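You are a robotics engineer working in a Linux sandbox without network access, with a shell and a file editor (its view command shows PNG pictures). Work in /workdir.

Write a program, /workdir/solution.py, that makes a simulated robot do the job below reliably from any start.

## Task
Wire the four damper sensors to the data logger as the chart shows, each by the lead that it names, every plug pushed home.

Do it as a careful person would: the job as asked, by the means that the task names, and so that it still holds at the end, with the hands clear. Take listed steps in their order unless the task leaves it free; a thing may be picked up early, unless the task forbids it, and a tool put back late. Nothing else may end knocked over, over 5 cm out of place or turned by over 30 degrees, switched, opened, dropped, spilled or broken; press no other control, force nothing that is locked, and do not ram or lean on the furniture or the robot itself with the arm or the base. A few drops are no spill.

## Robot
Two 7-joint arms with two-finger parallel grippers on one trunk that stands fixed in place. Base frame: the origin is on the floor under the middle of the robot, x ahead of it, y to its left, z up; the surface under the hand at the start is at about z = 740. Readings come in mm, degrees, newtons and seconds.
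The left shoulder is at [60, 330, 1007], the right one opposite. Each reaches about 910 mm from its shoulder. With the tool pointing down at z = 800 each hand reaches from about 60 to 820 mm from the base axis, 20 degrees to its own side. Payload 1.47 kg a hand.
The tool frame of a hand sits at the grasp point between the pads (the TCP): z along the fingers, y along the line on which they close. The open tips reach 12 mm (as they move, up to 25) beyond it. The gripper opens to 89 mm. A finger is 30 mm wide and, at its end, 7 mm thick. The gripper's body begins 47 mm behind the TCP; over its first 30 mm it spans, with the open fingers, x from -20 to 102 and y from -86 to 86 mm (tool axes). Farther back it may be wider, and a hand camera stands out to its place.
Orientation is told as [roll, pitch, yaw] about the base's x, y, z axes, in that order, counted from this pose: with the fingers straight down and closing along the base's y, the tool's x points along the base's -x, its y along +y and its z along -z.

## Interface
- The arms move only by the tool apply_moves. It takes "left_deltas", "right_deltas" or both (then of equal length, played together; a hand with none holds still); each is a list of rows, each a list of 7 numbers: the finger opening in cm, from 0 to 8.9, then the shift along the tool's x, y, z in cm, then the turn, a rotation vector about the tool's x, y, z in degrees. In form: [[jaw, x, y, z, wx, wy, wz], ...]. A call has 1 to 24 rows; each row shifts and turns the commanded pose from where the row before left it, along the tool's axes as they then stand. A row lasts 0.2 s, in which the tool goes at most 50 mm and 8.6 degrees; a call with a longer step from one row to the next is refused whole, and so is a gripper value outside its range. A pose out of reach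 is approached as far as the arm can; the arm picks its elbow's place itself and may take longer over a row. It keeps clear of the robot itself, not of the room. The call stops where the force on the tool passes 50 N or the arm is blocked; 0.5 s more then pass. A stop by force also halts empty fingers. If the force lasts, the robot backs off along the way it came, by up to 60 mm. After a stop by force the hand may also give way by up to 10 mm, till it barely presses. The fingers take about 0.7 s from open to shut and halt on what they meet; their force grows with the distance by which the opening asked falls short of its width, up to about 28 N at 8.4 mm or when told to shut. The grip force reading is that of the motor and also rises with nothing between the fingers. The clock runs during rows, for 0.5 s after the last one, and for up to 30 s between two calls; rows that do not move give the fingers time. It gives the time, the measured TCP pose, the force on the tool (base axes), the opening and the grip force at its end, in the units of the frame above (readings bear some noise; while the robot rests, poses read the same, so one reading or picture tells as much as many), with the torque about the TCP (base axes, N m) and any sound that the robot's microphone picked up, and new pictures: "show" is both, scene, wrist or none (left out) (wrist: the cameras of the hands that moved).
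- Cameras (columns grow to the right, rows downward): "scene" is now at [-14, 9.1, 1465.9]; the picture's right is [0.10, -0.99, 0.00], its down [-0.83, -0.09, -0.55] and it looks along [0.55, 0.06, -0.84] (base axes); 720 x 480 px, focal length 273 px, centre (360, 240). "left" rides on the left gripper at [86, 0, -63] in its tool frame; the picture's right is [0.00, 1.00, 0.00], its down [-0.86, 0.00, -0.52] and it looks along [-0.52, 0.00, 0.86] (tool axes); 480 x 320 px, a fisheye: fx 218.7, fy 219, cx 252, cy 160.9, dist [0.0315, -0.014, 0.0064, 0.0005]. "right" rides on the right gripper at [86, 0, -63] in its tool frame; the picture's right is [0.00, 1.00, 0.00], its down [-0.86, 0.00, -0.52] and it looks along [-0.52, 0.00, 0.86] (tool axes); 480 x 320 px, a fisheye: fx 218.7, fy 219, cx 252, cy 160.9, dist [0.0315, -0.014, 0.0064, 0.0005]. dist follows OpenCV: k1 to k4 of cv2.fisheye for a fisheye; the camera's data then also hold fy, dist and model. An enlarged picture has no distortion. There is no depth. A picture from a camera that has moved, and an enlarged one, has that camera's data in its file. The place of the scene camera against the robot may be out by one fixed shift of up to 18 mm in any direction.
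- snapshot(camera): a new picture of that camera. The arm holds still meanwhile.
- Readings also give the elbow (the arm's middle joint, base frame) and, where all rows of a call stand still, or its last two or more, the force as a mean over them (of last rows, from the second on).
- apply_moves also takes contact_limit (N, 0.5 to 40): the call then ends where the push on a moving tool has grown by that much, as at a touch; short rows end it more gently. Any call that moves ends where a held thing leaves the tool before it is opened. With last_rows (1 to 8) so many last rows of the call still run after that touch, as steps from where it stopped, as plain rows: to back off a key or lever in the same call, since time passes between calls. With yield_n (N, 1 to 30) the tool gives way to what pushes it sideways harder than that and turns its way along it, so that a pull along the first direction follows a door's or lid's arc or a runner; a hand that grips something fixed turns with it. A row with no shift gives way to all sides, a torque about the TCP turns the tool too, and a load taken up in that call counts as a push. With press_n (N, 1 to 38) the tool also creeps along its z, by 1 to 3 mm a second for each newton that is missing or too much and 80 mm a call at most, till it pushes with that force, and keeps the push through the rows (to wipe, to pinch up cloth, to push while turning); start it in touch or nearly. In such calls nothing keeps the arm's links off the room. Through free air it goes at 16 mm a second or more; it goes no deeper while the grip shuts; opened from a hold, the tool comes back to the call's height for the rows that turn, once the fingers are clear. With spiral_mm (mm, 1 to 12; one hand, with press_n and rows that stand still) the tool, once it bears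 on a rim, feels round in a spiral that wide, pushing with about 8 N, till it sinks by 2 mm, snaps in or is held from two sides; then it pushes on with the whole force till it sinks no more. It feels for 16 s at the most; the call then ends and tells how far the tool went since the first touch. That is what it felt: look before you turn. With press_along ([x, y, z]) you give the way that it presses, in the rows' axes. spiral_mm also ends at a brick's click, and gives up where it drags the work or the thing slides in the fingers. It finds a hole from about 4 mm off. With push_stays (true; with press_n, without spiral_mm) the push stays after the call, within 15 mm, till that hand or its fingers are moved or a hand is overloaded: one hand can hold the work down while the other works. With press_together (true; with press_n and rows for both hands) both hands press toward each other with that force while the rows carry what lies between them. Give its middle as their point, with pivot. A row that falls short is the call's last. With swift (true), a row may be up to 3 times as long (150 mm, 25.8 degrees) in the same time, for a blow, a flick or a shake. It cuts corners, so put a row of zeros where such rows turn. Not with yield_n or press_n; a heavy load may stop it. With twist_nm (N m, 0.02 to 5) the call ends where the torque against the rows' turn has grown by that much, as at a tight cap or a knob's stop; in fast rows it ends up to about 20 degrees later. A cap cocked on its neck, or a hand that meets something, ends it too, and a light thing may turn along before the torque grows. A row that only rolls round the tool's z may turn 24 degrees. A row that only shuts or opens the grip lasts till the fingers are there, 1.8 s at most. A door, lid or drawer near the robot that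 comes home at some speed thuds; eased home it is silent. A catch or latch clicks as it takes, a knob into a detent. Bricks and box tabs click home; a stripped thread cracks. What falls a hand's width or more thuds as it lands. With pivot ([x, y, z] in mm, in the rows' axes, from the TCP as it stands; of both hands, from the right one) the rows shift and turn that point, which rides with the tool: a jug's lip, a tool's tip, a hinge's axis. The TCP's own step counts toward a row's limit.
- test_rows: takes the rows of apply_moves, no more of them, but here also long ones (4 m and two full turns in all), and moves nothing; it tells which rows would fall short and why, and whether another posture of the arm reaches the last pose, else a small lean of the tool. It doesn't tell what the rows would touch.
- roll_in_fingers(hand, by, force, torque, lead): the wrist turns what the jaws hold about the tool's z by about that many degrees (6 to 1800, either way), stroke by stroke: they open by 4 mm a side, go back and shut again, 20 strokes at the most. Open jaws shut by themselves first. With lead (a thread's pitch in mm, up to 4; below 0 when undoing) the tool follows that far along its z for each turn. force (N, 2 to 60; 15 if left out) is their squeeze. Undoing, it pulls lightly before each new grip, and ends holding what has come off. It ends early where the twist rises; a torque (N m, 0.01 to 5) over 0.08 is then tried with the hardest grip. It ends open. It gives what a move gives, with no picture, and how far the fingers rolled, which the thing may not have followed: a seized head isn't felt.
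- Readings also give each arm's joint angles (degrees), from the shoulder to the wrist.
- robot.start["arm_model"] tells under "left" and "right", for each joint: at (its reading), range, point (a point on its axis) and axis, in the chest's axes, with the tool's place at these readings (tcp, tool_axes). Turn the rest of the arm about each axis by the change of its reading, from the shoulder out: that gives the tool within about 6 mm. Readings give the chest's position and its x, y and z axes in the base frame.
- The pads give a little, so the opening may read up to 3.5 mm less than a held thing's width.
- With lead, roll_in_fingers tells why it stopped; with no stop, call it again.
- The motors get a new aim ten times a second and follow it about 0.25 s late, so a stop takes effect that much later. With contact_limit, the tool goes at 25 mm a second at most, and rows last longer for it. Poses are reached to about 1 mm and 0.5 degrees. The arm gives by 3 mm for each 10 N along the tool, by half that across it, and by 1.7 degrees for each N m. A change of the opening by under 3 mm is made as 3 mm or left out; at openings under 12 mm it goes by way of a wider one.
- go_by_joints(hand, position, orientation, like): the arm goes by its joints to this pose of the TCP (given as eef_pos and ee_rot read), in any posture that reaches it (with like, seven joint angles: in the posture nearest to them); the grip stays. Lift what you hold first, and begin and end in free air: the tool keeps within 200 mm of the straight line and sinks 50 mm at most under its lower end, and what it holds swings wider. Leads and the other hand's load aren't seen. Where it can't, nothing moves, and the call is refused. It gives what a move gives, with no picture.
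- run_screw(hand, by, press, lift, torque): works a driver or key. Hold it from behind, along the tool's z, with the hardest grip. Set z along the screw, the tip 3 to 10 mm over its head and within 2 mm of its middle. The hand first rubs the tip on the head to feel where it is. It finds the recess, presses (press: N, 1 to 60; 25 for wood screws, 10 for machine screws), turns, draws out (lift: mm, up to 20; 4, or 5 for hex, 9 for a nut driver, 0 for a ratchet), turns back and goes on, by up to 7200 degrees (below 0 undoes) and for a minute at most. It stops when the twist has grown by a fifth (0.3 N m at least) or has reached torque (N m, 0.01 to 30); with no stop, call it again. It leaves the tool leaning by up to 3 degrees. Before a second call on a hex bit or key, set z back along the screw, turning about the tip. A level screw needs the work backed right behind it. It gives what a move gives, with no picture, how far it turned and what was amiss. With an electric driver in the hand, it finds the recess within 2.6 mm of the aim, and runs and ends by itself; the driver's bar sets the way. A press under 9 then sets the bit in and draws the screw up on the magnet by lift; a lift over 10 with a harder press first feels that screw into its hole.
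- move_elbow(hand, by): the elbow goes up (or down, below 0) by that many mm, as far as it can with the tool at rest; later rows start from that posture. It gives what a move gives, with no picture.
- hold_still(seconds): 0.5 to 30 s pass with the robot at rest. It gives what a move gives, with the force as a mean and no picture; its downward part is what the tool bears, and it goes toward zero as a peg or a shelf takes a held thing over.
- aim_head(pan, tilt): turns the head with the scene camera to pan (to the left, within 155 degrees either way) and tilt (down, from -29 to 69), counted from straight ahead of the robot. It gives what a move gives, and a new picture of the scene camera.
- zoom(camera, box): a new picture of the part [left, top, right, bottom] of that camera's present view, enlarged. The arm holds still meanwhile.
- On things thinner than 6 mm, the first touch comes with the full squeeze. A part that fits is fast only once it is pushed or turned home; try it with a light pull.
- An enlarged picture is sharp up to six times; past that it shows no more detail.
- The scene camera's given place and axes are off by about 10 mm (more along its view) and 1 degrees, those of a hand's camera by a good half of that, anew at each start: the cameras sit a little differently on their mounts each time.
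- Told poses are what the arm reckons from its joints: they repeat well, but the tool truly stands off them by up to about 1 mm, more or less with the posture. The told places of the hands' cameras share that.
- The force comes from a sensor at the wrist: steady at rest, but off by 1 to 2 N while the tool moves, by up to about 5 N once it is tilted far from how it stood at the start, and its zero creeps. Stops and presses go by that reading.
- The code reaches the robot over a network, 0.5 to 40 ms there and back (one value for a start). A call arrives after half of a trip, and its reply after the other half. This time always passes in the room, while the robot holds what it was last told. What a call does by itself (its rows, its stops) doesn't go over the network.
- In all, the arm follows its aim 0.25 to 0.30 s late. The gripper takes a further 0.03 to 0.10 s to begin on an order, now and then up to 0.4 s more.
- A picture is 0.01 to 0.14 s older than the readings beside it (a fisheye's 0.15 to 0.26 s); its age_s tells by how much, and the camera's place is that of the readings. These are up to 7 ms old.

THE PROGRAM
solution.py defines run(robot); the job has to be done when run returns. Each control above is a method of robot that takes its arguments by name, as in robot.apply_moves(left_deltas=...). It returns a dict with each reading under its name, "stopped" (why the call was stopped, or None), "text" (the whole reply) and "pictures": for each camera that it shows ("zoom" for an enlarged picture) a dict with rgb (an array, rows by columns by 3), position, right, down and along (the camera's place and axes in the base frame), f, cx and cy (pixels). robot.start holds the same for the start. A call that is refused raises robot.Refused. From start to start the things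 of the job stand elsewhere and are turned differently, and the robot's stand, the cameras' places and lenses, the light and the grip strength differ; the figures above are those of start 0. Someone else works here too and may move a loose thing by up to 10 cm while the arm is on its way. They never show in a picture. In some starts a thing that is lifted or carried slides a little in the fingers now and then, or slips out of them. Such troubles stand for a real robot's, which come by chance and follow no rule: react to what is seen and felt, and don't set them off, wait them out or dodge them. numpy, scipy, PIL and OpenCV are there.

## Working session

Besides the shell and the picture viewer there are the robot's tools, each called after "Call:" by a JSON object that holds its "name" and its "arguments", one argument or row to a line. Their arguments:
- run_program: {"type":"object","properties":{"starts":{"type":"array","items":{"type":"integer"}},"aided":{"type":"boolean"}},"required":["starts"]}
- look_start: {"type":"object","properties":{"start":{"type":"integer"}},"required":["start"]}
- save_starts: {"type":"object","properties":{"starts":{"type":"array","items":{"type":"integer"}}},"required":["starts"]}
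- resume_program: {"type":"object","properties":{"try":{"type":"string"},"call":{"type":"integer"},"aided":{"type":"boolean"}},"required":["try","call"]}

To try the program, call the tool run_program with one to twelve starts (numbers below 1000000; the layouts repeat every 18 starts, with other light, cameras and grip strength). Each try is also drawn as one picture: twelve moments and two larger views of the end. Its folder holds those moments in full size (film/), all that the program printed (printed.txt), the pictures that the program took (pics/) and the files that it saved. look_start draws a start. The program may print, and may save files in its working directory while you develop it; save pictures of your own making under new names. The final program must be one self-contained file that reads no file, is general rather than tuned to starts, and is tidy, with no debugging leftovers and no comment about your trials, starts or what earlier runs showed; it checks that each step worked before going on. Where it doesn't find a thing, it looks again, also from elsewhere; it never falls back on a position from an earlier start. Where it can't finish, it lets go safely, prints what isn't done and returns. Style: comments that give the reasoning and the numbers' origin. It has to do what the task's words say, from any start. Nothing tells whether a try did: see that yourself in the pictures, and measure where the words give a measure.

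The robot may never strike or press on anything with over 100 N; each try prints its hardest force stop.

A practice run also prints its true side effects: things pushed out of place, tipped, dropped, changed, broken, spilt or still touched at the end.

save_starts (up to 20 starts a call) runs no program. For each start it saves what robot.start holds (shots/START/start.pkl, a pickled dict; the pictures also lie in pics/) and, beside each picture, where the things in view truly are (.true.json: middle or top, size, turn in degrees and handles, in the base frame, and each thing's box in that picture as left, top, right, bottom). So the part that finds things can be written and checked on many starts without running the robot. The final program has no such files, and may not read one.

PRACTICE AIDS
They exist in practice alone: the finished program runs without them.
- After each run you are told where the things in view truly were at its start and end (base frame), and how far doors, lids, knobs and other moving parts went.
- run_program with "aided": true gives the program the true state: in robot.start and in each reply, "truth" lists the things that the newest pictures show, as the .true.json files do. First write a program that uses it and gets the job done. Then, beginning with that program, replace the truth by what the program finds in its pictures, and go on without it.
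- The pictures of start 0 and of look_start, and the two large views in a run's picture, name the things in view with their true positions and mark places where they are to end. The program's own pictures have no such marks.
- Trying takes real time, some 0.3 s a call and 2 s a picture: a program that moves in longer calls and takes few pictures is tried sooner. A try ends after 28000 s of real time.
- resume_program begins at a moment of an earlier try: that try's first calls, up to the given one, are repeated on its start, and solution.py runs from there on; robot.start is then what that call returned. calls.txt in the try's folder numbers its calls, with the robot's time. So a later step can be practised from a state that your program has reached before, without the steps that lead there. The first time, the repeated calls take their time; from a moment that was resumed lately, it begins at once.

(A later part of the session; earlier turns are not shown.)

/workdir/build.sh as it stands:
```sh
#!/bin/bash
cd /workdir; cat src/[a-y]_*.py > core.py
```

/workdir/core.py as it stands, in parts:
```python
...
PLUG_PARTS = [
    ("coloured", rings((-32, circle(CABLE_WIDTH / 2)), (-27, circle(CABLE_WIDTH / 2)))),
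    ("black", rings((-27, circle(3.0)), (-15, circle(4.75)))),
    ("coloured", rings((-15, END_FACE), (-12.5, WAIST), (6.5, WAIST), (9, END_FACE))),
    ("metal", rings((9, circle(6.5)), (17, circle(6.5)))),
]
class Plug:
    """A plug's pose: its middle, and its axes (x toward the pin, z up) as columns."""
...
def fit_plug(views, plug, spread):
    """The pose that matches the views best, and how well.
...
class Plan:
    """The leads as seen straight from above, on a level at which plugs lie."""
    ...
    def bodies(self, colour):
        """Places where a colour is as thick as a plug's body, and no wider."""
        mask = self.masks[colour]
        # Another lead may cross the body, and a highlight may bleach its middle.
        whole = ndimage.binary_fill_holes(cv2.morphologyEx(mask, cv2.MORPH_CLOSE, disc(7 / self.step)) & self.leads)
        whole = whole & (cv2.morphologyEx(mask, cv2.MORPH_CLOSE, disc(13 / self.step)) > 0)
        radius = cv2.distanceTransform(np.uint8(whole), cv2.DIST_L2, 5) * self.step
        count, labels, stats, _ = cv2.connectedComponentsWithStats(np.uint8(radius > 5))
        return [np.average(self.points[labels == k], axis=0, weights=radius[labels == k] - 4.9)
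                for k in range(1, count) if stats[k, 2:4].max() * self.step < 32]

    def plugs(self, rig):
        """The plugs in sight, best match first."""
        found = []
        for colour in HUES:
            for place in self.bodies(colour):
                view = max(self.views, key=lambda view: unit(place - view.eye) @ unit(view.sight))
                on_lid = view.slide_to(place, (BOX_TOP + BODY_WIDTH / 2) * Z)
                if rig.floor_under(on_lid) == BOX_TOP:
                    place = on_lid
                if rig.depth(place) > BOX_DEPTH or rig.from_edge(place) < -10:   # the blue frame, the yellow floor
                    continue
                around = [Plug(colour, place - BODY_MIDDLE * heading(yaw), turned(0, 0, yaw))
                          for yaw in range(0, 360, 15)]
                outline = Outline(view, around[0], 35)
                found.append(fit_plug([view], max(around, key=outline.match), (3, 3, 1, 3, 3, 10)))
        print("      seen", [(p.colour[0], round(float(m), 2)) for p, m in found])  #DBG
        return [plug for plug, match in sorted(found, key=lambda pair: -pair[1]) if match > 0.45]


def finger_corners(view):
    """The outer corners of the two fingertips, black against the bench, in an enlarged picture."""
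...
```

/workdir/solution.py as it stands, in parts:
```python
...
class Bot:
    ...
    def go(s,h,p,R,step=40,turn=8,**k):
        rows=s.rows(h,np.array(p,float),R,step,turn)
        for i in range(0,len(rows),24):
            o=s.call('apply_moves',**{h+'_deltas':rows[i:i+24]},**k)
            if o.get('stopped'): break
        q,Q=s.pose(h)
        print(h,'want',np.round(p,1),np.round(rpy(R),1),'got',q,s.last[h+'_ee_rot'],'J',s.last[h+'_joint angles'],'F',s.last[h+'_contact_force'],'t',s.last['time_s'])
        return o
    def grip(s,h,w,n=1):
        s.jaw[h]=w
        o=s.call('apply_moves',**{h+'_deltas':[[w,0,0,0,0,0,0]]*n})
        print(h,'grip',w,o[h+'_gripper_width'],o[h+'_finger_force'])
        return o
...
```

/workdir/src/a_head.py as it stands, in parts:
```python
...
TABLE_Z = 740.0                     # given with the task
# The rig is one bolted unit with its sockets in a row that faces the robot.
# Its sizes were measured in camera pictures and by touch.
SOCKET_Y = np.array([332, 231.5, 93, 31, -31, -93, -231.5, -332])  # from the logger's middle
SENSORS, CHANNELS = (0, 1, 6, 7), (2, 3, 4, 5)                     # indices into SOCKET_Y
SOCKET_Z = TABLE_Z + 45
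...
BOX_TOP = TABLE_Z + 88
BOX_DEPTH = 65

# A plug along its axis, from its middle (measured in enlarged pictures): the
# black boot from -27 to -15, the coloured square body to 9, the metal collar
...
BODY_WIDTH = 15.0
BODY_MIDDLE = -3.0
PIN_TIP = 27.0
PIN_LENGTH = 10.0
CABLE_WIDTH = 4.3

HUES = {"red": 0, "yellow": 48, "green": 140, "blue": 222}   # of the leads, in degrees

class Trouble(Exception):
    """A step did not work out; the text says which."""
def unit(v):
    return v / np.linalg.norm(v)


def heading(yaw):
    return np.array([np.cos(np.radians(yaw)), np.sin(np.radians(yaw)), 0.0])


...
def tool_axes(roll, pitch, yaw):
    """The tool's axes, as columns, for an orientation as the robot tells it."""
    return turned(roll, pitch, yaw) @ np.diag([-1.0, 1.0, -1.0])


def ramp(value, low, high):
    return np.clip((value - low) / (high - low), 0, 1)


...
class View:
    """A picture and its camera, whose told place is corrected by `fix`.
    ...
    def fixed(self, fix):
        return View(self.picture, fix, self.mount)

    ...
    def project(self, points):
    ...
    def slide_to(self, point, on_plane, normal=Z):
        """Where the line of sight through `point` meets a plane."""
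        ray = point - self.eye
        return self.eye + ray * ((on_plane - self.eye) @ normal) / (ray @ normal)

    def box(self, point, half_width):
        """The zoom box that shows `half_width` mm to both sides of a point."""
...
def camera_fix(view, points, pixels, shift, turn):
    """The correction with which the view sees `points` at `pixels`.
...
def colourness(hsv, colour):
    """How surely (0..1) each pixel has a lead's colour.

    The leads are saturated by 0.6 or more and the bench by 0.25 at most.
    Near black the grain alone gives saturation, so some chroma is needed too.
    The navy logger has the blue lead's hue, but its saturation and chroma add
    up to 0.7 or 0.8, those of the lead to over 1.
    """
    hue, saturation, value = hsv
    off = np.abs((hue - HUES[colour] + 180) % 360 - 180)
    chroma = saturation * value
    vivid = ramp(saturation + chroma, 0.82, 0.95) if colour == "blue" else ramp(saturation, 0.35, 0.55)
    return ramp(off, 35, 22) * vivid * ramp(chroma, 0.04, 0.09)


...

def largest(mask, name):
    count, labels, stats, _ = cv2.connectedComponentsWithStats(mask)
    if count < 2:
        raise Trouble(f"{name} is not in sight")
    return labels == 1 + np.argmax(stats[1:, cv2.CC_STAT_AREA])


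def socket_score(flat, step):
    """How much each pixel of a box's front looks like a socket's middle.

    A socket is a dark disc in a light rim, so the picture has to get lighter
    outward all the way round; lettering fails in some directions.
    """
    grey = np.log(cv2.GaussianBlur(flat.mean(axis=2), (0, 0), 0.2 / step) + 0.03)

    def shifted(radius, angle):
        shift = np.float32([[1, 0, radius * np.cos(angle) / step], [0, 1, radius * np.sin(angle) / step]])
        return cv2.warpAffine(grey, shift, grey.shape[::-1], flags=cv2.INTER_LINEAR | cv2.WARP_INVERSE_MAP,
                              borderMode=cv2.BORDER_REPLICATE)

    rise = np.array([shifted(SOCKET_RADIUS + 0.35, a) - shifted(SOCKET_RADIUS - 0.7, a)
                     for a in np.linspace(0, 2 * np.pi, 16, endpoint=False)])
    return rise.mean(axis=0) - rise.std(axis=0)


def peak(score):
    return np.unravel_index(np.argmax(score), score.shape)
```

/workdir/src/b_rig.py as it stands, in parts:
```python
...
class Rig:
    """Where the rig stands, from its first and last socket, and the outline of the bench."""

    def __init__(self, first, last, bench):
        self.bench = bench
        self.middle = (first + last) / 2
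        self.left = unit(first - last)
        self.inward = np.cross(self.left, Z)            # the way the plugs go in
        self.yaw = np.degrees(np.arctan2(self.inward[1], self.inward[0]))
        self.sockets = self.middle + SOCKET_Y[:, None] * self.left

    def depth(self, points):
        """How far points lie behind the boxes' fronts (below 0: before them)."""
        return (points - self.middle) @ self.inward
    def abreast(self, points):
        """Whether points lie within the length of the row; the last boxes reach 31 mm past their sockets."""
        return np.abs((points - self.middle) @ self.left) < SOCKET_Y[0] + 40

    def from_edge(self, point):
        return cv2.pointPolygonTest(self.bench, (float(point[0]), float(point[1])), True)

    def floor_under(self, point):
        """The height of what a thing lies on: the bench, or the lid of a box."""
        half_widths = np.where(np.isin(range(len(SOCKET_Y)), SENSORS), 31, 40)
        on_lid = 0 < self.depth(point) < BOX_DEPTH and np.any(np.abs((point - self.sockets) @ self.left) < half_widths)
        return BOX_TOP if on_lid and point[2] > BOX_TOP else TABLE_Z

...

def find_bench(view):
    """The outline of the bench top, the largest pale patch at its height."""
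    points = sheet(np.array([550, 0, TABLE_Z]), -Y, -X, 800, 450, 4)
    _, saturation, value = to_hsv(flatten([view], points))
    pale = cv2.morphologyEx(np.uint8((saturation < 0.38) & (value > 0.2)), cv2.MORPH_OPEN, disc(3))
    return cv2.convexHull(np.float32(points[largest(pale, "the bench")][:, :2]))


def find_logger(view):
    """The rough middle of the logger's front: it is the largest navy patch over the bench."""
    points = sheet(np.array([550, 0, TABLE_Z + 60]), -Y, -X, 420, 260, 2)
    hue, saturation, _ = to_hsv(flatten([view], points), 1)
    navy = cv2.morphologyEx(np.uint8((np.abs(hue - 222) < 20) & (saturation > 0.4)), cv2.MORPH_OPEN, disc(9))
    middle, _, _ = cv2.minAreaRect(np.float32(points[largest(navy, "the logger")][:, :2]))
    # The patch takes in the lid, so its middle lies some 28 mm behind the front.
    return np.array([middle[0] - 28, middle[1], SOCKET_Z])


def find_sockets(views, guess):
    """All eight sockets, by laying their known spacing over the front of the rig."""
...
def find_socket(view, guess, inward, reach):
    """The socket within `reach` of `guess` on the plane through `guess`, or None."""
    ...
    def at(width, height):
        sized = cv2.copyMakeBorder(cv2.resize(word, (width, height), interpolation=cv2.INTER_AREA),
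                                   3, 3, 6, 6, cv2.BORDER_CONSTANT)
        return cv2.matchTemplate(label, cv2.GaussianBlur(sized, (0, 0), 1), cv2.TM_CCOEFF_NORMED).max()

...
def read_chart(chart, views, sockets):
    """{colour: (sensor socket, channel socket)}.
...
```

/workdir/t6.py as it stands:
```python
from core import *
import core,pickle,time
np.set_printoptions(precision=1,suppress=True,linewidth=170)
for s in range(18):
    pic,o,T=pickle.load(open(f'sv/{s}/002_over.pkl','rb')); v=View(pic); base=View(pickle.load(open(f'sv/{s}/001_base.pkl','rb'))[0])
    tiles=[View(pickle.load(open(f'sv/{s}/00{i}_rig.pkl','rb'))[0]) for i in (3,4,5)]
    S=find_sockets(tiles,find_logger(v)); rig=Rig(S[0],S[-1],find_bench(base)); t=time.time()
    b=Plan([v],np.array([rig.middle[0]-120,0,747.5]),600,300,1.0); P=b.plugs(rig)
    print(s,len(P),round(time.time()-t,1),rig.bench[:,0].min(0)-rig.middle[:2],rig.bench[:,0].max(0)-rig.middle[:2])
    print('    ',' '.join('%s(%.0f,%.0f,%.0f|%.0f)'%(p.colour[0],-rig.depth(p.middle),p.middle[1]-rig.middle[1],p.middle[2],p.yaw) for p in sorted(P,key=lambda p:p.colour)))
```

View /workdir/v/a.png

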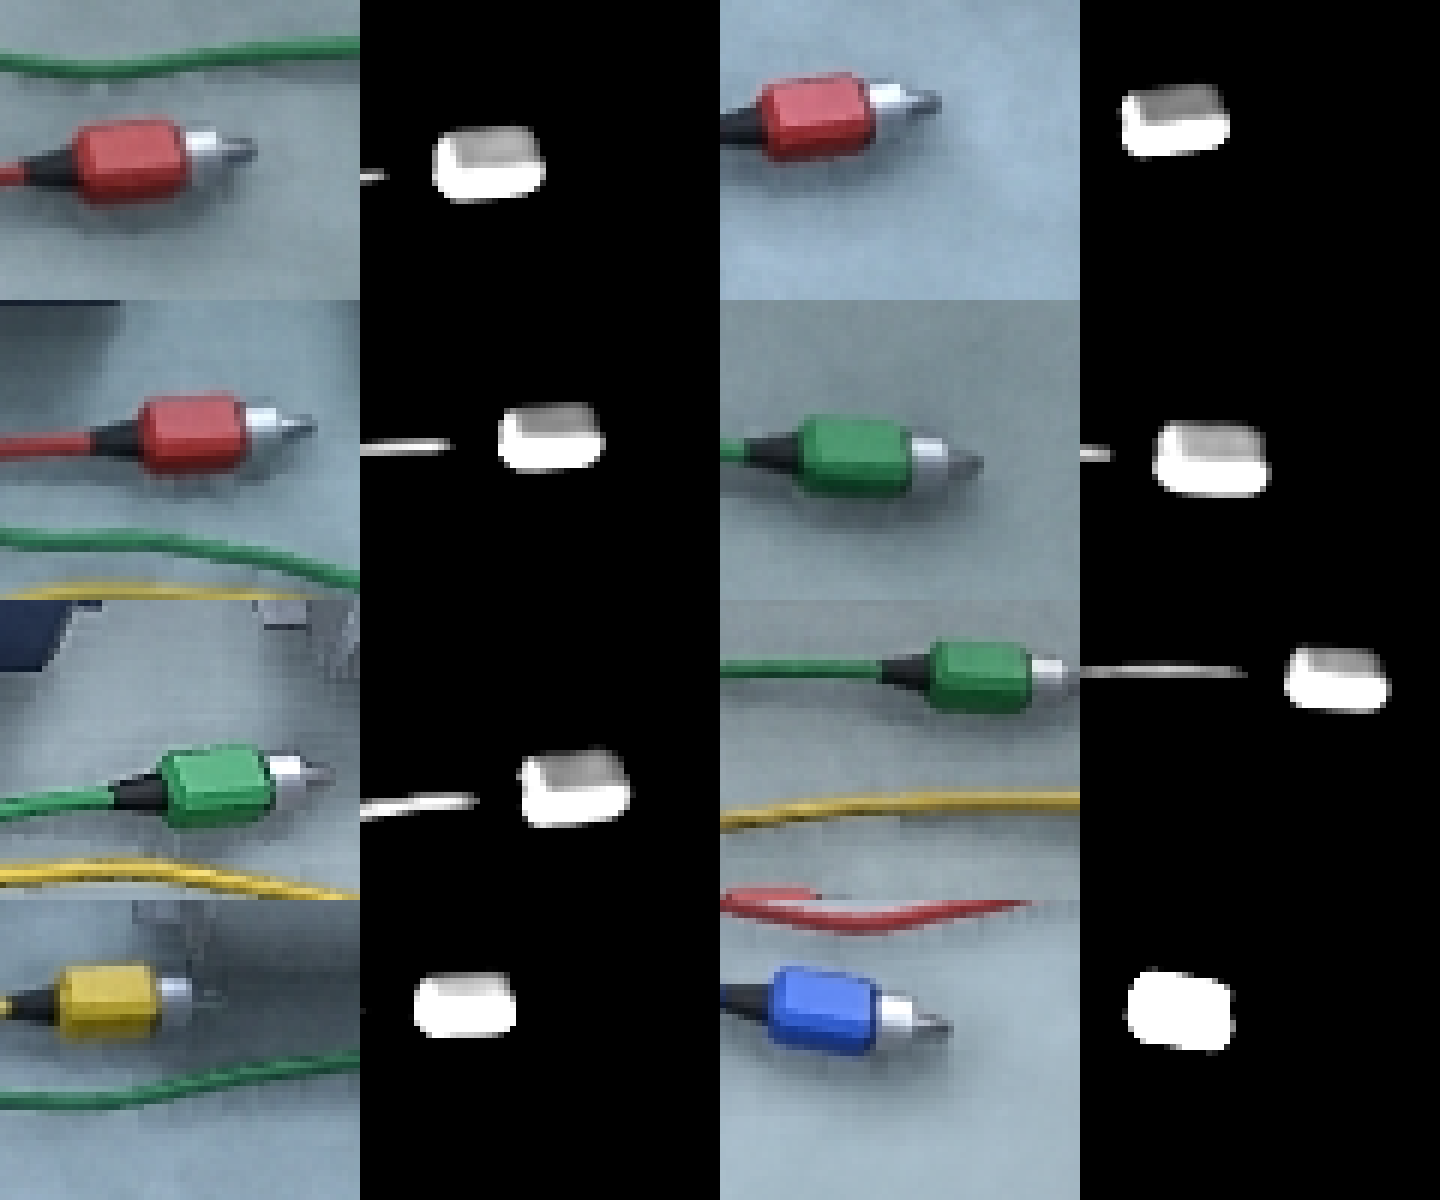

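```bash
cd /workdir; python - <<'E'
s=open('src/b_rig.py').read()
a=s.index('def find_bench'); b=s.index('def find_logger'); s=s[:a]+s[b:]
s=s.replace(''', and the outline of the bench."""

    def __init__(self, first, last, bench):
        self.bench = bench
''','''."""

    def __init__(self, first, last):
''')
a=s.index('    def from_edge'); b=s.index('    def floor_under'); s=s[:a]+s[b:]
s=s.replace('''    middle, _, _ = cv2.minAreaRect(np.float32(points[largest(navy, "the logger")][:, :2]))''','''    count, labels, stats, _ = cv2.connectedComponentsWithStats(navy)
    if count < 2:
        raise Trouble("the logger is not in sight")
    middle, _, _ = cv2.minAreaRect(np.float32(points[labels == 1 + np.argmax(stats[1:, 4])][:, :2]))''')
open('src/b_rig.py','w').write(s)
s=open('src/a_head.py').read()
a=s.index('def largest('); b=s.index('def socket_score'); s=s[:a]+s[b:]
s=s.replace("ramp(saturation, 0.35, 0.55)","ramp(saturation, 0.27, 0.44)").replace("The leads are saturated by 0.6 or more and the bench by 0.25 at most.","Even with a sheen the leads are saturated by 0.45, the bench by 0.25 at most.")
open('src/a_head.py','w').write(s)
s=open('src/c_plug.py').read()
s=s.replace('''        count, labels, stats, _ = cv2.connectedComponentsWithStats(np.uint8(radius > 5))
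''','''        # A plug fills a tenth of the 80 mm round it; the yellow floor and the blue frame fill more.
        crowded = ndimage.uniform_filter(np.float32(mask), int(80 / self.step), mode="constant") > 0.24
        count, labels, stats, _ = cv2.connectedComponentsWithStats(np.uint8(radius > 5))
''').replace("if stats[k, 2:4].max() * self.step < 32]","if stats[k, 2:4].max() * self.step < 32 and not crowded[labels == k].any()]")
s=s.replace(" or rig.from_edge(place) < -10:   # the blue frame, the yellow floor",":")
open('src/c_plug.py','w').write(s)
E
sed -i 's/,find_bench(base))/)/; s/,rig.bench.*/)/' t6.py; ./build.sh; python t6.py | grep -v '^     [bgry]'
cat > src/d_hand.py <<'E'


# --------------------------------------------------------------------- hands

TIP = 25.0                  # the fingertips reach this far past the TCP at the openings used here
GRIP_DEPTH = 19.0           # of a held plug's axis past the TCP: the tips then just clear the bench
FINGER_HALF_WIDTH, FINGER_THICKNESS = 15.0, 7.0                   # given with the task
# At an opening of 60 the tips' outer corners toward the camera (tool axes, as measured).
SPREAD_JAW, SPREAD_CORNER = 60.0, np.array([15.0, 36.5, 20.8])


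class Link:
    """The robot and its latest readings."""

    def __init__(self, robot):
        self.robot, self.now = robot, robot.start

    def call(self, control, **arguments):
        try:
            reply = getattr(self.robot, control)(**arguments)
        except self.robot.Refused as refusal:
            raise Trouble(f"{control} was refused: {refusal}")
        if "left_eef_pos" in reply:
            self.now = reply
        self.truth = reply.get("truth") or getattr(self, "truth", [])  #DBG
        return reply

    def zoom(self, camera, view, point, half_width):
        return self.call("zoom", camera=camera, box=view.box(point, half_width))["pictures"]["zoom"]


class Hand:
    """One arm with its gripper and camera.  Orientations are (roll, pitch, yaw)."""

    def __init__(self, link, side):
        self.link, self.side = link, side
        self.outward = 1 if side == "left" else -1
        self.jaw = float(np.clip(self.read("gripper_width"), 0, 89))
        self.fix = np.zeros(6)
        picture = link.call("snapshot", camera=side)["pictures"][side]
        self.lens = dict(picture, position=(picture["position"] - self.position) @ self.axes,
                         **{way: picture[way] @ self.axes for way in ("right", "down", "along")})

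    def read(self, name):
        return np.array(self.link.now[f"{self.side}_{name}"], float)

    @property
    def position(self):
        return self.read("eef_pos")

    @property
    def axes(self):
        return tool_axes(*self.read("ee_rot"))

    @property
    def angles(self):
        roll, pitch, yaw = self.read("ee_rot")
        return np.array([roll, pitch, self.unwound(yaw)])

    def unwound(self, yaw):
        """A yaw in the wrist's range: its last joint ends a little inward of straight ahead."""
        return self.outward * ((self.outward * yaw + 45) % 360 - 45)

    @property
    def camera(self):
        """The hand camera as it stands now, to aim a zoom with."""
        return View(dict(self.lens, position=self.position + self.axes @ self.lens["position"],
                         **{way: self.axes @ self.lens[way] for way in ("right", "down", "along")}),
                    self.fix, self.axes)

    def look(self, point, half_width):
        return View(self.link.zoom(self.side, self.camera, point, half_width), self.fix, self.axes)

    def row(self, shift=(0, 0, 0), turn=(0, 0, 0)):
        return [float(value) for value in (self.jaw / 10, *np.divide(shift, 10), *turn)]

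    def rows(self, poses, pace, turn_pace=8):
        """Rows along straight lines through the poses, of at most `pace` mm each."""
        rows, position, angles = [], self.position, self.angles
        for goal, (roll, pitch, yaw) in poses:
            way, turn = goal - position, np.array([roll, pitch, self.unwound(yaw)]) - angles
            count = int(np.ceil(max(np.linalg.norm(way) / pace, np.linalg.norm(turn) / turn_pace, 1)))
            for k in range(count):
                before, after = (tool_axes(*(angles + turn * j / count)) for j in (k, k + 1))
                rows.append(self.row(way / count @ before, Rotation.from_matrix(before.T @ after).as_rotvec(degrees=True)))
            position, angles = goal, angles + turn
        return rows

    def play(self, rows, **options):
        for first in range(0, len(rows), 24):
            reply = self.link.call("apply_moves", **{f"{self.side}_deltas": rows[first:first + 24]}, **options)
            if reply["stopped"]:
                break
        return reply

    def reaches(self, *poses):
        reply = self.link.call("test_rows", **{f"{self.side}_deltas": self.rows(poses, 300, 45)[:24]})
        if "every row is in reach" not in reply["text"]: print("      reach", self.side, reply["text"][:300])  #DBG
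        return "every row is in reach" in reply["text"]

    def move(self, *poses, pace=45, within=3.0):
        """Through free air.  Two still rows let the arm come to rest before a picture."""
        for _ in range(3):
            reply = self.play(self.rows(poses, pace) + [self.row()] * 2)
            if reply["stopped"]:
                raise Trouble(f"the {self.side} hand was stopped: {reply['stopped']}")
            poses = poses[-1:]
            goal, angles = poses[0]
            miss = np.linalg.norm(self.position - goal)
            twist = Rotation.from_matrix(self.axes.T @ tool_axes(*angles)).magnitude()
            if miss < within and twist < np.radians(2):
                return
            print("      miss %.1f twist %.1f" % (miss, np.degrees(twist)))  #DBG
        if miss > 4 or twist > np.radians(4):
            raise Trouble(f"the {self.side} hand does not reach {goal.round()}")

    def feel(self, goal, angles, pace=2.0):
        """Slowly toward a place; tells whether something was met.

        3 N is the least that stands clear of the force sensor's error in motion.
        """
        return bool(self.play(self.rows([(goal, angles)], pace), contact_limit=3)["stopped"])

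    def shift(self, way, **options):
        """A step from the commanded pose, which under load is not the measured one."""
        count = int(np.ceil(max(np.linalg.norm(way) / 8, 1)))
        return self.play([self.row(way / count @ self.axes)] * count, **options)

    def grip(self, jaw):
        """Drive the fingers to an opening, and tell where they halt."""
        self.jaw = jaw
        self.play([self.row()])
        return float(self.read("gripper_width"))

    @property
    def holding(self):
        return self.jaw == 0 and self.read("gripper_width") > 8

    def park(self):
        """High and to the side, where the scene camera sees past the arm."""
        poses = [(np.array([250, 420 * self.outward, TABLE_Z + 310]), (0, 0, 45 * self.outward))]
        if self.position[2] < TRAVEL_Z - 10:
            poses.insert(0, (np.append(self.position[:2], TRAVEL_Z), self.angles))
        self.move(*poses, within=10)

    def calibrate(self):
        """Correct the camera's told place, off by some 6 mm, by where it sees the fingertips."""
        width = self.grip(SPREAD_JAW)
        self.play([self.row()])
        corner = SPREAD_CORNER + (width - SPREAD_JAW) / 2 * Y
        corners = self.position + np.array([corner * [1, -1, 1], corner]) @ self.axes.T
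        view = self.look(corners.mean(axis=0), 50)
        self.fix = camera_fix(view, corners, finger_corners(view), 6, 0.6)
        print("   ", self.side, "fix", self.fix.round(2), width)  #DBG


def gripper_outline(jaw):
    """Corners of the gripper's lowest 100 mm in the tool's axes, measured from its silhouette."""
    levels = ((FINGER_HALF_WIDTH, jaw / 2 + FINGER_THICKNESS, TIP),      # tips
              (FINGER_HALF_WIDTH, jaw / 2 + 14, TIP - 9),                # fingers
              (FINGER_HALF_WIDTH, jaw / 2 + 14, TIP - 45),               # their joints
              (20, jaw / 2 + 51, TIP - 70))                              # linkage
    points = [(a * x, b * y, z) for x, y, z in levels for a in (-1, 1) for b in (-1, 0, 1)]
    return np.array(points + [(102, y, TIP - 72) for y in (-30, 30)])   # the camera's bracket
E
cat > src/e_job.py <<'E'


# ------------------------------------------------------------------- the job

class Grasp:
    """A hand's pose for taking a plug from above, `s` along it, its tips `gap` over the floor."""

    def __init__(self, plug, floor, s=BODY_MIDDLE, jaw=26.0, gap=1.4):
        self.plug, self.s, self.jaw, self.gap = plug, s, jaw, gap
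        # A slope under 5 degrees is within the error of measuring.
        self.angles = (0, np.clip(plug.pitch, -30, 30) if abs(plug.pitch) > 5 else 0, plug.yaw)
        self.axes = tool_axes(*self.angles)
        self.position = plug.at(s) - GRIP_DEPTH * self.axes[:, 2]
        lowest = self.outline()[:, 2].min()
        if plug.middle[2] < floor + BODY_WIDTH / 2 + 2.5 or lowest < floor + gap:
            self.position = self.position + (floor + gap - lowest) * Z

    def outline(self):
        return self.position + gripper_outline(self.jaw) @ self.axes.T

    def covers(self, points, margin):
        """Which points lie, seen from above, under or between the open fingertips."""
        way = heading(self.plug.yaw)
        offset = points - self.plug.at(self.s)
        return ((np.abs(offset @ way) < FINGER_HALF_WIDTH + margin)
                & (np.abs(offset @ np.cross(Z, way)) < self.jaw / 2 + FINGER_THICKNESS + margin))

    def lack_of_room(self, rig):
        """How much farther from the boxes the plug would have to lie, with 3 mm to spare."""
        points = self.outline()
        low = points[(points[:, 2] < BOX_TOP + 1) & rig.abreast(points)]
        return rig.depth(low).max(initial=-np.inf) + 3


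class Job:
    def __init__(self, robot):
        self.link = Link(robot)
        self.hands = [Hand(self.link, side) for side in ("left", "right")]
        self.scene = self.rig = self.plan = None
        self.scene_fix = np.zeros(6)
        self.colour_of = {}             # socket: colour of the lead that belongs in it
        self.entered = set()            # sockets with their plug in them
        self.home = set()               # those in which it was felt to be home
        self.failures = dict.fromkeys(range(len(SOCKET_Y)), 0)

    # ---- getting to know the place

    def overview(self, point, half_width):
        return View(self.link.zoom("scene", self.scene, point, half_width), self.scene_fix)

    def prepare(self):
        for hand in self.hands:
            hand.park()
        # Another aim of the head gives another view, should the first not do.
        for pan, tilt in ((0, 50), (0, 42), (10, 52), (-10, 52)):
            try:
                self.scene_fix = np.zeros(6)
                self.scene = View(self.link.call("aim_head", pan=pan, tilt=tilt)["pictures"]["scene"])
                return self.study_rig()
            except Trouble as trouble:
                print("looking again:", trouble)
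                for hand in self.hands:
                    hand.park()
        raise Trouble("the rig and its chart could not be made out")

    def study_rig(self):
        guess = find_logger(self.overview(np.array([540, 0, SOCKET_Z]), 540))
        fronts = [self.overview(guess + y * Y, 190) for y in (280, 0, -280)]
        seen = find_sockets(fronts, guess)
        # The chart stands on the bench behind the rig and is 420 wide.
        wiring = read_chart(self.overview(guess + 250 * X + 165 * Z, 420), fronts, seen)
        self.colour_of = {socket: colour for colour, pair in wiring.items() for socket in pair}
        for colour, (sensor, channel) in wiring.items():
            print(f"{colour} lead: sensor {SENSORS.index(sensor) + 1} from the left to CH {CHANNELS.index(channel) + 1}")
        ends = [self.measure_socket(hand, seen[k]) for hand, k in zip(self.hands, (0, -1))]
        if abs(np.linalg.norm(ends[0] - ends[1]) - np.ptp(SOCKET_Y)) > 10:
            raise Trouble("the outer sockets are not where they seemed to be")
        self.rig = Rig(*ends)
        self.scene_fix = camera_fix(fronts[1], self.rig.sockets, fronts[1].project(seen), 12, 1)
        self.scene = self.scene.fixed(self.scene_fix)
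        print("    rig", self.rig.middle.round(1), round(self.rig.yaw, 2), np.linalg.norm(ends[0] - ends[1]).round(1), "scene fix", self.scene_fix.round(1))  #DBG

    def measure_socket(self, hand, rough):
        """The scene camera may be out by 25 mm, so a hand camera looks at the socket from near by."""
        hand.jaw = SPREAD_JAW
        for back in (120, 170):         # over bare bench, against which the black fingers stand out
            hand.move((rough - back * X + 75 * Z, (0, 0, 0)))
            try:
                hand.calibrate()
                break
            except Trouble as trouble:
                print("looking again:", trouble)
        else:
            raise Trouble(f"the {hand.side} camera could not be checked")
        hand.move((rough - 85 * X + 60 * Z, (0, 0, 0)))
        view = hand.look(rough, 45)
        # The socket's height is known, and its size tells whether the plane is the right one.
        socket = rough
        for reach in (40, 4):
            socket = find_socket(view, socket, X, reach)
            if socket is None:
                raise Trouble("a socket is not where it seemed to be")
            socket = view.slide_to(socket, SOCKET_Z * Z)
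        hand.park()
        return socket

    def survey(self):
        """The loose plugs; also notes which sockets have their plug in them."""
        middle = self.rig.middle - 130 * self.rig.inward + (TABLE_Z + BODY_WIDTH / 2 - SOCKET_Z) * Z
        views = [self.overview(middle + y * Y, 320) for y in (270, -270)]
        self.plan = Plan(views, middle, 600, 290, 1.0)
        loose = self.plan.plugs(self.rig)
        self.entered = set()
        for socket, colour in self.colour_of.items():
            seated = self.rig.seated(colour, socket)
            view = views[int(seated.middle[1] < middle[1])]
            plug, match = fit_plug([view], seated, (3, 1.5, 1, 2, 2, 2))
            if match > 0.45 and np.linalg.norm(plug.middle - seated.middle) < 10:
                self.entered.add(socket)
                loose = [other for other in loose if other.colour != colour or np.linalg.norm(
                    view.slide_to(other.at(BODY_MIDDLE), plug.middle) - plug.at(BODY_MIDDLE)) > 12]
                print("      in %d: %.2f" % (socket, match), (plug.middle - seated.middle).round(1))  #DBG
        self.home &= self.entered
        for plug in loose: self.note("loose", plug)  #DBG
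        return loose

    def note(self, text, plug):  #DBG
        T = [np.array(t["centre"]) for t in self.link.truth if t["name"] == plug.colour + " plug"]  #DBG
        err = (plug.middle - min(T, key=lambda c: np.linalg.norm(c - plug.middle))).round(1) if T else ""  #DBG
        print("      %s %s" % (text, plug.colour), plug.middle.round(1), "d %.0f yaw %.0f pitch %.1f" % (-self.rig.depth(plug.middle), plug.yaw, plug.pitch), "err", err)  #DBG

    # ---- choosing what to do next

    def choose(self, loose):
        """The loose plug to take next and its socket, or None."""
        options = []
        for colour in HUES:
            sockets = [k for k in sorted(self.colour_of) if self.colour_of[k] == colour and k not in self.entered]
            plugs = sorted([plug for plug in loose if plug.colour == colour][:len(sockets)], key=lambda p: -p.middle[1])
            if len(plugs) == 1:         # the nearer socket, if the lead's other end is not in sight
                sockets.sort(key=lambda k: np.linalg.norm(self.rig.sockets[k] - plugs[0].middle))
            for plug, socket in zip(plugs, sockets):
                # Plugs near the boxes go first, before other leads arch over them.
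                cost = -self.rig.depth(plug.middle) + 300 * self.failures[socket]
                # So does an end whose move gives the lead slack, rather than drag its other end.
                cost += 200 * any(np.linalg.norm(other.middle - self.rig.sockets[socket]) > LEAD_SPAN
                                  for other in plugs if other is not plug)
                cost += 150 * (self.best_grasp(plug, self.plan, loose)[1] > 0)
                if self.failures[socket] < 5:
                    options.append((cost, socket, plug))
        return min(options, default=(None, None, None))[1:]

    def best_grasp(self, plug, plan, plugs):
        """The grasp that keeps best clear of other leads, and the mm2 of them that are still in its way."""
        floor = self.rig.floor_under(plug.middle)
        near = np.linalg.norm(plan.points[..., :2] - plug.middle[:2], axis=2) < 50
        points = plan.points[near & (plan.leads > 0)]
        view = max(plan.views, key=lambda view: unit(plug.middle - view.eye) @ unit(view.sight))
        body = cv2.convexHull(np.float32(view.project(plug.middle + PLUG_PARTS[2][1] * [1.1, 1.25, 1.25] @ plug.axes.T)))
        own_cable = np.linalg.norm(points - plug.at(-36), axis=1) < 11
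        points = points[~own_cable & np.array([cv2.pointPolygonTest(body, uv, False) < 0 for uv in view.project(points)], bool)]
        others = [other.at(s) for other in plugs for s in range(-21, 22, 3)
                  if np.linalg.norm(other.middle - plug.middle) > 8]
        options = []
        for s, jaw in ((s, jaw) for s in (BODY_MIDDLE, -8, -13) for jaw in (26.0, 21.0)):
            grasp = Grasp(plug, floor, s, jaw)
            in_way = grasp.covers(points, 0.5).sum() * plan.step ** 2
            if in_way > 6:              # the tips then stay over the cables that lie on the bench
                grasp = Grasp(plug, floor, s, jaw, CABLE_WIDTH + 0.9)
            else:
                in_way = 0
            grasp.blockers = [point for point in others if grasp.covers(point, BODY_WIDTH / 2)]
            in_way += 1000 * bool(grasp.blockers)
            options.append((in_way + 2000 * (grasp.lack_of_room(self.rig) > 0) + len(options), in_way, grasp))
        _, in_way, grasp = min(options, key=lambda option: option[0])
        return grasp, in_way

    def hand_for(self, plug, socket):
        """The hand that has to turn least, of those that reach both the plug and its socket."""
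        grasp = Grasp(plug, self.rig.floor_under(plug.middle))
        before = self.rig.sockets[socket] - 20 * self.rig.inward + GRIP_DEPTH * Z
        for hand in sorted(self.hands, key=lambda hand: abs(hand.unwound(plug.yaw)) - 0.2 * hand.outward * before[1]):
            above = (grasp.position + 95 * Z, grasp.angles)
            if hand.reaches(above, (grasp.position, grasp.angles), above, (before, (0, 0, self.rig.yaw))):
                return hand
        raise Trouble(f"no hand reaches the {plug.colour} plug")

    # ---- taking a plug

    def inspect(self, hand, plug, yaw):
        """The plug's exact pose from two views 60 mm apart, a plan of what lies round it, and the plugs there."""
        height = self.rig.floor_under(plug.middle) + TRAVEL_Z - TABLE_Z
        aside = 60 * self.rig.inward * (-1 if self.rig.depth(plug.middle) > -150 else 1)
        views = []
        for offset in (aside, 0):
            place = np.append(plug.at(BODY_MIDDLE)[:2], height) + offset
            rise = [(np.append(hand.position[:2], height), hand.angles)] * int(hand.position[2] < height - 10)
            hand.move(*rise, (place, (0, 0, yaw)))
            views.append(hand.look(plug.middle, 60))
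            plan = Plan(views[-1:], plug.middle, 62, 62, 0.5)
            plugs = plan.plugs(self.rig)
            mine = [other for other in plugs if other.colour == plug.colour]
            if not mine:
                raise Trouble(f"the {plug.colour} plug is no longer where it was")
            if len(views) == 1:
                plug = min(mine, key=lambda other: np.linalg.norm(other.middle - plug.middle))
                self.note("first", plug)  #DBG
        last = min(mine, key=lambda other: np.linalg.norm(other.middle - plug.middle))
        # The two lines of sight cross at the plug's true height.
        rays = [unit(seen.middle - view.eye) for seen, view in zip((plug, last), views)]
        reach = np.linalg.lstsq(np.column_stack([rays[0], -rays[1]]), views[1].eye - views[0].eye, rcond=None)[0]
        plug, match = fit_plug(views, Plug(plug.colour, views[1].eye + reach[1] * rays[1], last.axes), (2, 2, 2, 8, 10, 4))
        self.note("stereo %.2f" % match, plug)  #DBG
        if match < 0.45:
            raise Trouble(f"the {plug.colour} plug could not be measured")
        return plug, plan, [other for other in plugs if other is not last]

    def slide(self, hand, plug, way):
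        """Draw a plug along the bench under the shut fingertips, pressing lightly on its top.

        Facing the boxes the gripper is only 20 mm deep, so it gets at plugs
        that lie too near them to be taken.  The plug lags by a fifth of the way.
        """
        direction, angles = unit(way), (0, 0, self.rig.yaw)
        body = plug.at(BODY_MIDDLE)
        place = body - 6 * direction
        place -= max(self.rig.depth(place) + 23, 0) * self.rig.inward
        lead = (place - body) @ direction           # how far the fingers start ahead of the plug
        length = min(np.linalg.norm(way) / 0.8, max(5 * (FINGER_HALF_WIDTH + 2 - lead), 25))
        top = body[2] + BODY_WIDTH / 2 + TIP
        hand.jaw = 0.0
        hand.move((np.append(place[:2], hand.position[2]), angles), (np.append(place[:2], top + 18), angles))
        if not hand.feel(np.append(place[:2], top - 5), angles) or hand.position[2] > top + 5:
            raise Trouble(f"the fingers did not come down on the {plug.colour} plug")
        print("    slide", length, "lead %.1f" % lead, "touch %.1f" % (hand.position[2] - top))  #DBG
        count = int(np.ceil(length / 5))
        hand.play([hand.row(direction * length / count @ hand.axes)] * count, press_n=3)
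        hand.shift(16 * Z)
        return Plug(plug.colour, plug.middle + 0.8 * length * direction, plug.axes)

    def clear_boxes(self, plug):
        """Slide a plug out until the gripper has room to take it."""
        hand = self.hands[int(plug.middle[1] < 0)]
        try:
            for _ in range(4):
                plug, _, _ = self.inspect(hand, plug, self.rig.yaw)
                lack = Grasp(plug, self.rig.floor_under(plug.middle)).lack_of_room(self.rig)
                if lack <= 0:
                    return
                goal = plug.middle - (lack + 12) * self.rig.inward
                plug = self.slide(hand, plug, goal - plug.middle)
                if np.linalg.norm(plug.middle - goal) < 3:
                    return
        finally:
            self.let_go(hand)

    def take(self, hand, plug):
        """Grip a plug by the flats of its body, the pin pointing away from the camera."""
        for _ in range(3):
            hand.jaw = 26.0
            plug, plan, others = self.inspect(hand, plug, plug.yaw)
            grasp, in_way = self.best_grasp(plug, plan, others)
            lack = grasp.lack_of_room(self.rig)
            print("    grasp s", grasp.s, "jaw", grasp.jaw, "gap", grasp.gap, "in way", in_way, "lack %.0f" % lack, np.round(grasp.angles))  #DBG
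            if lack > 0:
                plug = self.slide(hand, plug, -(lack + 15) * self.rig.inward)
            elif grasp.blockers:
                away = plug.at(grasp.s) - np.mean(grasp.blockers, axis=0)
                across = np.cross(Z, heading(plug.yaw))
                way = 25 * across * np.sign(away @ across)
                if self.rig.depth(plug.middle + way) > -70:
                    raise Trouble(f"another plug lies too near the {plug.colour} one")
                plug = self.slide(hand, plug, way)
            else:
                break
        else:
            raise Trouble(f"the {plug.colour} plug does not come free")
        hand.jaw = grasp.jaw
        down = grasp.axes[:, 2]
        hand.move((grasp.position - 70 * down, grasp.angles), (grasp.position - 28 * down, grasp.angles), within=1.5)
        hand.feel(grasp.position, grasp.angles, 3)
        short = (grasp.position - hand.position) @ down
        # The tips have to come past the plug's axis to hold it.
        if (hand.position + TIP * down - plug.middle) @ down < 0.5:
            raise Trouble(f"something lies in the way of the {plug.colour} plug")
        width = hand.grip(0.0)
        print("    gripped", width, "short %.1f" % short, hand.read("finger_force"))  #DBG
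        if abs(width - BODY_WIDTH) > 1.6:           # a cable pinched as well would add 4 mm
            hand.grip(grasp.jaw)
            raise Trouble(f"the {plug.colour} plug is not gripped cleanly")
        return grasp

    # ---- plugging it in

    def held(self, hand, plug):
        """Measure the held plug, which is thought to be at `plug`; also gives the picture."""
        view = hand.look(hand.position + hand.axes @ [-8, 0, GRIP_DEPTH], 34)
        for spread in ((5, 0.5, 3, 1, 10, 1), (2, 0.5, 2, 1, 5, 1)):
            plug, match = fit_plug([view], plug, spread)
        self.note("held %.2f %s" % (match, ((plug.middle - hand.position) @ hand.axes).round(1)), plug)  #DBG
        if not hand.holding or match < 0.5:
            raise Trouble(f"the {plug.colour} plug has slipped")
        return plug, view

    def insert(self, hand, grasp, socket):
        rig, colour, inward = self.rig, grasp.plug.colour, self.rig.inward
        # The plug in the tool's axes; the fingers have drawn it to their middle and squared it.
        offset = (grasp.plug.middle - hand.position) @ hand.axes * [1, 0, 1]
        lie = np.diag([-1.0, 1.0, -1.0])
        angles = (0, 0, rig.yaw)

        def for_tip(place):
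            return place - tool_axes(*angles) @ (offset + PIN_TIP * lie[:, 0])

        hole = rig.sockets[socket]
        height = max(TRAVEL_Z, hand.position[2] + 40)
        hand.move((np.append(hand.position[:2], height), hand.angles),
                  (np.append(for_tip(hole - 45 * inward)[:2], TRAVEL_Z), angles), pace=30)
        print("    carried", hand.read("contact_force"), hand.read("gripper_width"))  #DBG
        for attempt in range(4):
            if not hand.holding:
                raise Trouble(f"the {colour} plug has slipped out")
            # With the pin on the box 8 mm under the socket, the camera sees both,
            # in one plane: their offset is then free of the camera's errors.
            hand.move((for_tip(hole - 25 * inward - 8 * Z), angles), (for_tip(hole - 11 * inward - 8 * Z), angles), pace=25)
            touched = hand.feel(for_tip(hole + 9 * inward - 8 * Z), angles)
            hand.play([hand.row()])
            plug, view = self.held(hand, Plug(colour, hand.position + hand.axes @ offset, hand.axes @ lie))
            offset, lie = (plug.middle - hand.position) @ hand.axes, hand.axes.T @ plug.axes
            tip = plug.at(PIN_TIP)
            found = find_socket(view, view.slide_to(hole, tip, inward), inward, 7) if touched else None
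            print("    touched", touched, hand.read("contact_force"), "tip", (tip - hole).round(1), "found", None if found is None else (found - hole).round(1))  #DBG
            hand.shift(-4 * inward)
            slope = angles[1] - plug.pitch          # the tool's pitch that would level the plug
            # Leaning toward the box by over 6 degrees, the fingers would touch it.
            if not -25 < slope < 14:
                raise Trouble(f"the {colour} plug has turned in the fingers")
            if abs(min(slope, 6) - angles[1]) > 2.5:
                angles = (0, min(slope, 6), rig.yaw)
            if not touched or abs(rig.depth(tip)) > 7:
                continue
            if found is None:
                found = hole + rig.depth(tip) * inward
            hand.move((for_tip(found - 4 * inward), angles), pace=10, within=0.7)
            depth = (hand.position - for_tip(found)) @ inward
            if self.push(hand, socket, depth, plug=Plug(colour, found - 17 * inward, hand.axes @ lie)):
                return
            hand.shift(-8 * inward)
        raise Trouble(f"the {colour} plug does not find its socket")

    def push(self, hand, socket, depth, plug):
        """Push straight till the plug is home; tells whether the pin went in.

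        The arm gives by about 0.5 mm for each N, so it is driven in short steps
        and its measured travel is watched.  The pin meets a rising force, snaps
        in some 2 mm before the end, and then goes no farther.
        """
        inward, start, rest = self.rig.inward, hand.position, hand.read("contact_force")
        first, sent, snapped, step = depth, np.zeros(3), False, (5 - min(depth, 0)) * self.rig.inward
        for _ in range(16):
            reply = hand.shift(step)
            sent, before = sent + step, depth
            depth = first + (hand.position - start) @ inward
            force = hand.read("contact_force") - rest
            thrust = -force @ inward
            was_snapped, snapped = snapped, snapped or "snap" in str(reply.get("heard"))
            print("      push %.1f" % depth, force.round(1), reply.get("heard") or "", hand.read("gripper_width"))  #DBG
            halted = depth - before < 0.7 and (was_snapped or depth > PIN_LENGTH - 0.7)
            if reply["stopped"] or halted or thrust > 38 or depth > PIN_LENGTH + 2 or (thrust > 12 and depth < 1):
                break
            # Giving way to the side force keeps the pin from jamming.
            step = 3 * inward + (force + thrust * inward) / 6
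        hand.shift(hand.position - start - sent + 0.5 * inward)     # takes the load off
        if depth < 2:
            return False
        self.entered.add(socket)
        hand.play([hand.row()])
        now, _ = self.held(hand, plug)
        print("    pushed %.1f" % depth, "snap", snapped, "vs", (now.middle - plug.middle).round(1), hand.read("contact_force"))  #DBG
        if depth > PIN_LENGTH - 1 and snapped:
            self.home.add(socket)
        return True

    def press_home(self, socket):
        """Take a plug that is in its socket, but not felt to be home, by its back and push it again."""
        hand = self.hands[int(self.rig.sockets[socket][1] < 0)]
        seated, angles = self.rig.seated(self.colour_of[socket], socket), (0, 0, self.rig.yaw)
        try:
            hand.jaw = 26.0
            hand.move((np.append(seated.at(-45)[:2], TRAVEL_Z), angles), (seated.at(-25) + 50 * Z, angles))
            plug, match = fit_plug([hand.look(seated.middle, 40)], seated, (4, 2, 1, 2, 5, 3))
            self.note("sticking %.2f" % match, plug)  #DBG
            if match < 0.45:
                raise Trouble(f"the {seated.colour} plug is not in its socket")
            place = plug.at(-10) + GRIP_DEPTH * Z
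            hand.move((place + 25 * Z, angles), within=1)
            hand.feel(place, angles, 3)
            if abs(hand.grip(0.0) - BODY_WIDTH) > 3.5:
                raise Trouble(f"the {seated.colour} plug is not gripped cleanly")
            self.push(hand, socket, self.rig.depth(plug.at(PIN_TIP)), plug)
        finally:
            self.let_go(hand, socket)

    def lay_down(self, hand):
        """Put the held plug on the clearest bit of bench near by, well out from the boxes."""
        points = self.plan.points
        room = cv2.distanceTransform(1 - self.plan.leads, cv2.DIST_L2, 5) * self.plan.step
        fit = np.minimum(room, 40) - 0.1 * np.linalg.norm(points - hand.position, axis=2)
        fit[np.abs(self.rig.depth(points) + 160) > 60] = -np.inf
        place, angles = points[peak(fit)] + GRIP_DEPTH * Z, (0, 0, hand.angles[2])
        back = hand.position - max(self.rig.depth(hand.position) + 60, 0) * self.rig.inward
        hand.move((back, hand.angles), (np.append(back[:2], max(back[2], TRAVEL_Z)), angles),
                  (np.append(place[:2], TRAVEL_Z), angles), (place + 35 * Z, angles), pace=30)
        hand.feel(place, angles, 3)

    def let_go(self, hand, socket=None):
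        """Leave a held plug in its socket or on the bench, and park the hand."""
        if hand.holding:
            if socket not in self.entered:
                self.lay_down(hand)
            hand.grip(26.0)
        hand.park()

    def connect(self, plug, socket):
        hand = self.hand_for(plug, socket)
        try:
            self.insert(hand, self.take(hand, plug), socket)
        finally:
            self.let_go(hand, socket)

    def wire(self):
        """One step at a time, each after a new look at the bench: the leads move each other."""
        slid = 0
        for _ in range(45):
            loose = self.survey()
            print("  t", self.link.now["time_s"], "entered", self.entered, "home", self.home)  #DBG
            if len(self.home) == len(SOCKET_Y):
                return
            unsure = [k for k in self.entered - self.home if self.failures[k] < 5]
            cramped = [plug for plug in loose
                       if Grasp(plug, self.rig.floor_under(plug.middle), jaw=21.0).lack_of_room(self.rig) > 0]
            socket, plug = self.choose(loose)
            try:
                if unsure:
                    socket = unsure[0]
                    self.failures[socket] += 1
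                    self.press_home(socket)
                elif cramped and slid < 12:
                    socket, slid = None, slid + 1
                    print("  sliding out", min(cramped, key=lambda plug: self.rig.depth(plug.middle)).colour)  #DBG
                    self.clear_boxes(min(cramped, key=lambda plug: self.rig.depth(plug.middle)))
                elif plug:
                    print("  taking", plug.colour, socket)  #DBG
                    self.connect(plug, socket)
                else:
                    return
            except Trouble as trouble:
                print("trying again:", trouble)
                if socket is not None:
                    self.failures[socket] += 1


def run(robot):
    job = Job(robot)
    try:
        job.prepare()
        job.wire()
    except Trouble as trouble:
        print("stopped:", trouble)
    for socket in range(len(SOCKET_Y)):
        if socket not in job.home:
            print(f"not done: socket {socket + 1} from the left has no plug pushed home")
    if len(job.home) == len(SOCKET_Y):
        print("all four leads are plugged in and pushed home")
E
python - <<'E'
s=open('/workdir/src/a_head.py').read()
s=s.replace("BOX_DEPTH = 65\n","BOX_DEPTH = 65\nTRAVEL_Z = TABLE_Z + 120            # of the TCP: the fingertips and a held plug then clear the boxes\n")
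s=s.replace("CABLE_WIDTH = 4.3\n","CABLE_WIDTH = 4.3\nLEAD_SPAN = 500.0                   # a straight lead's plugs are 540 apart\n")
open('/workdir/src/a_head.py','w').write(s)
E
./build.sh; python -c "import core"; cp core.py solution.py; wc -l core.py
```

```text
      seen [('r', 0.91), ('r', 0.86), ('y', 0.92), ('y', 1.03), ('y', 0.63), ('g', 0.94), ('g', 0.98), ('b', 0.9), ('b', 0.81)]
0 9 2.5
      seen [('r', 0.9), ('r', 0.86), ('y', 0.93), ('y', 0.89), ('g', 0.96), ('g', 0.91), ('b', 0.88), ('b', 0.89)]
1 8 2.1
      seen [('r', 0.98), ('r', 0.92), ('y', 1.08), ('y', 0.98), ('g', 0.72), ('g', 1.02), ('b', 0.89), ('b', 0.88)]
2 8 2.3
      seen [('r', 0.83), ('r', 0.83), ('y', 0.83), ('y', 0.84), ('g', 0.95), ('g', 0.9), ('b', 0.87), ('b', 0.88)]
3 8 2.1
      seen [('r', 0.82), ('r', 0.75), ('y', 0.85), ('y', 0.86), ('g', 0.95), ('g', 0.9), ('b', 0.87), ('b', 0.8)]
4 8 2.3
      seen [('r', 0.91), ('r', 0.92), ('y', 0.95), ('y', 0.93), ('g', 0.95), ('g', 0.98), ('b', 0.88), ('b', 0.88)]
5 8 2.3
      seen [('r', 0.84), ('r', 0.77), ('y', 0.98), ('y', 0.97), ('g', 0.92), ('g', 0.9), ('b', 0.69), ('b', 0.78)]
6 8 2.1
      seen [('r', 0.78), ('r', 0.86), ('y', 0.77), ('y', 0.86), ('g', 0.91), ('g', 0.87), ('b', 0.79), ('b', 0.81)]
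7 8 2.1
      seen [('r', 0.98), ('r', 0.96), ('y', 0.98), ('y', 0.96), ('y', 0.55), ('g', 1.01), ('g', 1.0), ('b', 0.89), ('b', 0.92)]
8 9 2.4
      seen [('r', 0.96), ('r', 0.91), ('y', 0.97), ('y', 0.97), ('y', 0.53), ('g', 0.96), ('g', 0.96), ('b', 0.86), ('b', 0.85)]
9 9 2.5
      seen [('r', 0.97), ('r', 0.98), ('y', 1.02), ('y', 0.93), ('g', 1.01), ('g', 1.07), ('b', 0.99), ('b', 0.98)]
10 8 2.3
      seen [('r', 0.84), ('r', 0.88), ('y', 0.81), ('y', 0.87), ('g', 0.95), ('g', 0.87), ('b', 0.85), ('b', 0.94)]
11 8 2.3
      seen [('r', 0.86), ('r', 1.01), ('y', 0.87), ('y', 1.04), ('g', 1.01), ('g', 0.99), ('b', 0.95), ('b', 0.95)]
12 8 2.3
      seen [('r', 0.73), ('r', 0.88), ('y', 0.85), ('y', 0.82), ('g', 0.96), ('g', 0.94), ('b', 0.89), ('b', 0.85)]
13 8 2.2
      seen [('r', 0.83), ('r', 0.81), ('y', 0.81), ('y', 0.89), ('g', 0.92), ('g', 0.85), ('b', 0.78), ('b', 0.71)]
14 8 2.1
      seen [('r', 0.86), ('r', 0.85), ('y', 0.85), ('y', 0.89), ('g', 0.95), ('g', 0.93), ('b', 0.84), ('b', 0.89)]
15 8 2.3
      seen [('r', 0.93), ('r', 0.82), ('y', 0.81), ('y', 0.91), ('g', 0.91), ('g', 0.96), ('b', 0.94), ('b', 0.87)]
16 8 2.1
      seen [('r', 0.89), ('r', 0.9), ('y', 0.92), ('y', 0.94), ('g', 1.01), ('g', 0.88), ('b', 0.79), ('b', 0.81)]
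17 8 2.1
1168 core.py
```

```bash
cd /workdir; python - <<'E'
s=open('src/c_plug.py').read()
s=s.replace("if rig.depth(place) > BOX_DEPTH:","if not -BENCH_FRONT < rig.depth(place) < BOX_DEPTH:")
open('src/c_plug.py','w').write(s)
s=open('src/a_head.py').read()
s=s.replace("BOX_DEPTH = 65\n","BOX_DEPTH = 65\nBENCH_FRONT = 280                   # from the boxes' fronts to the bench's near edge\n")
open('src/a_head.py','w').write(s)
E
./build.sh; cp core.py solution.py
```

```text
(no output)
```

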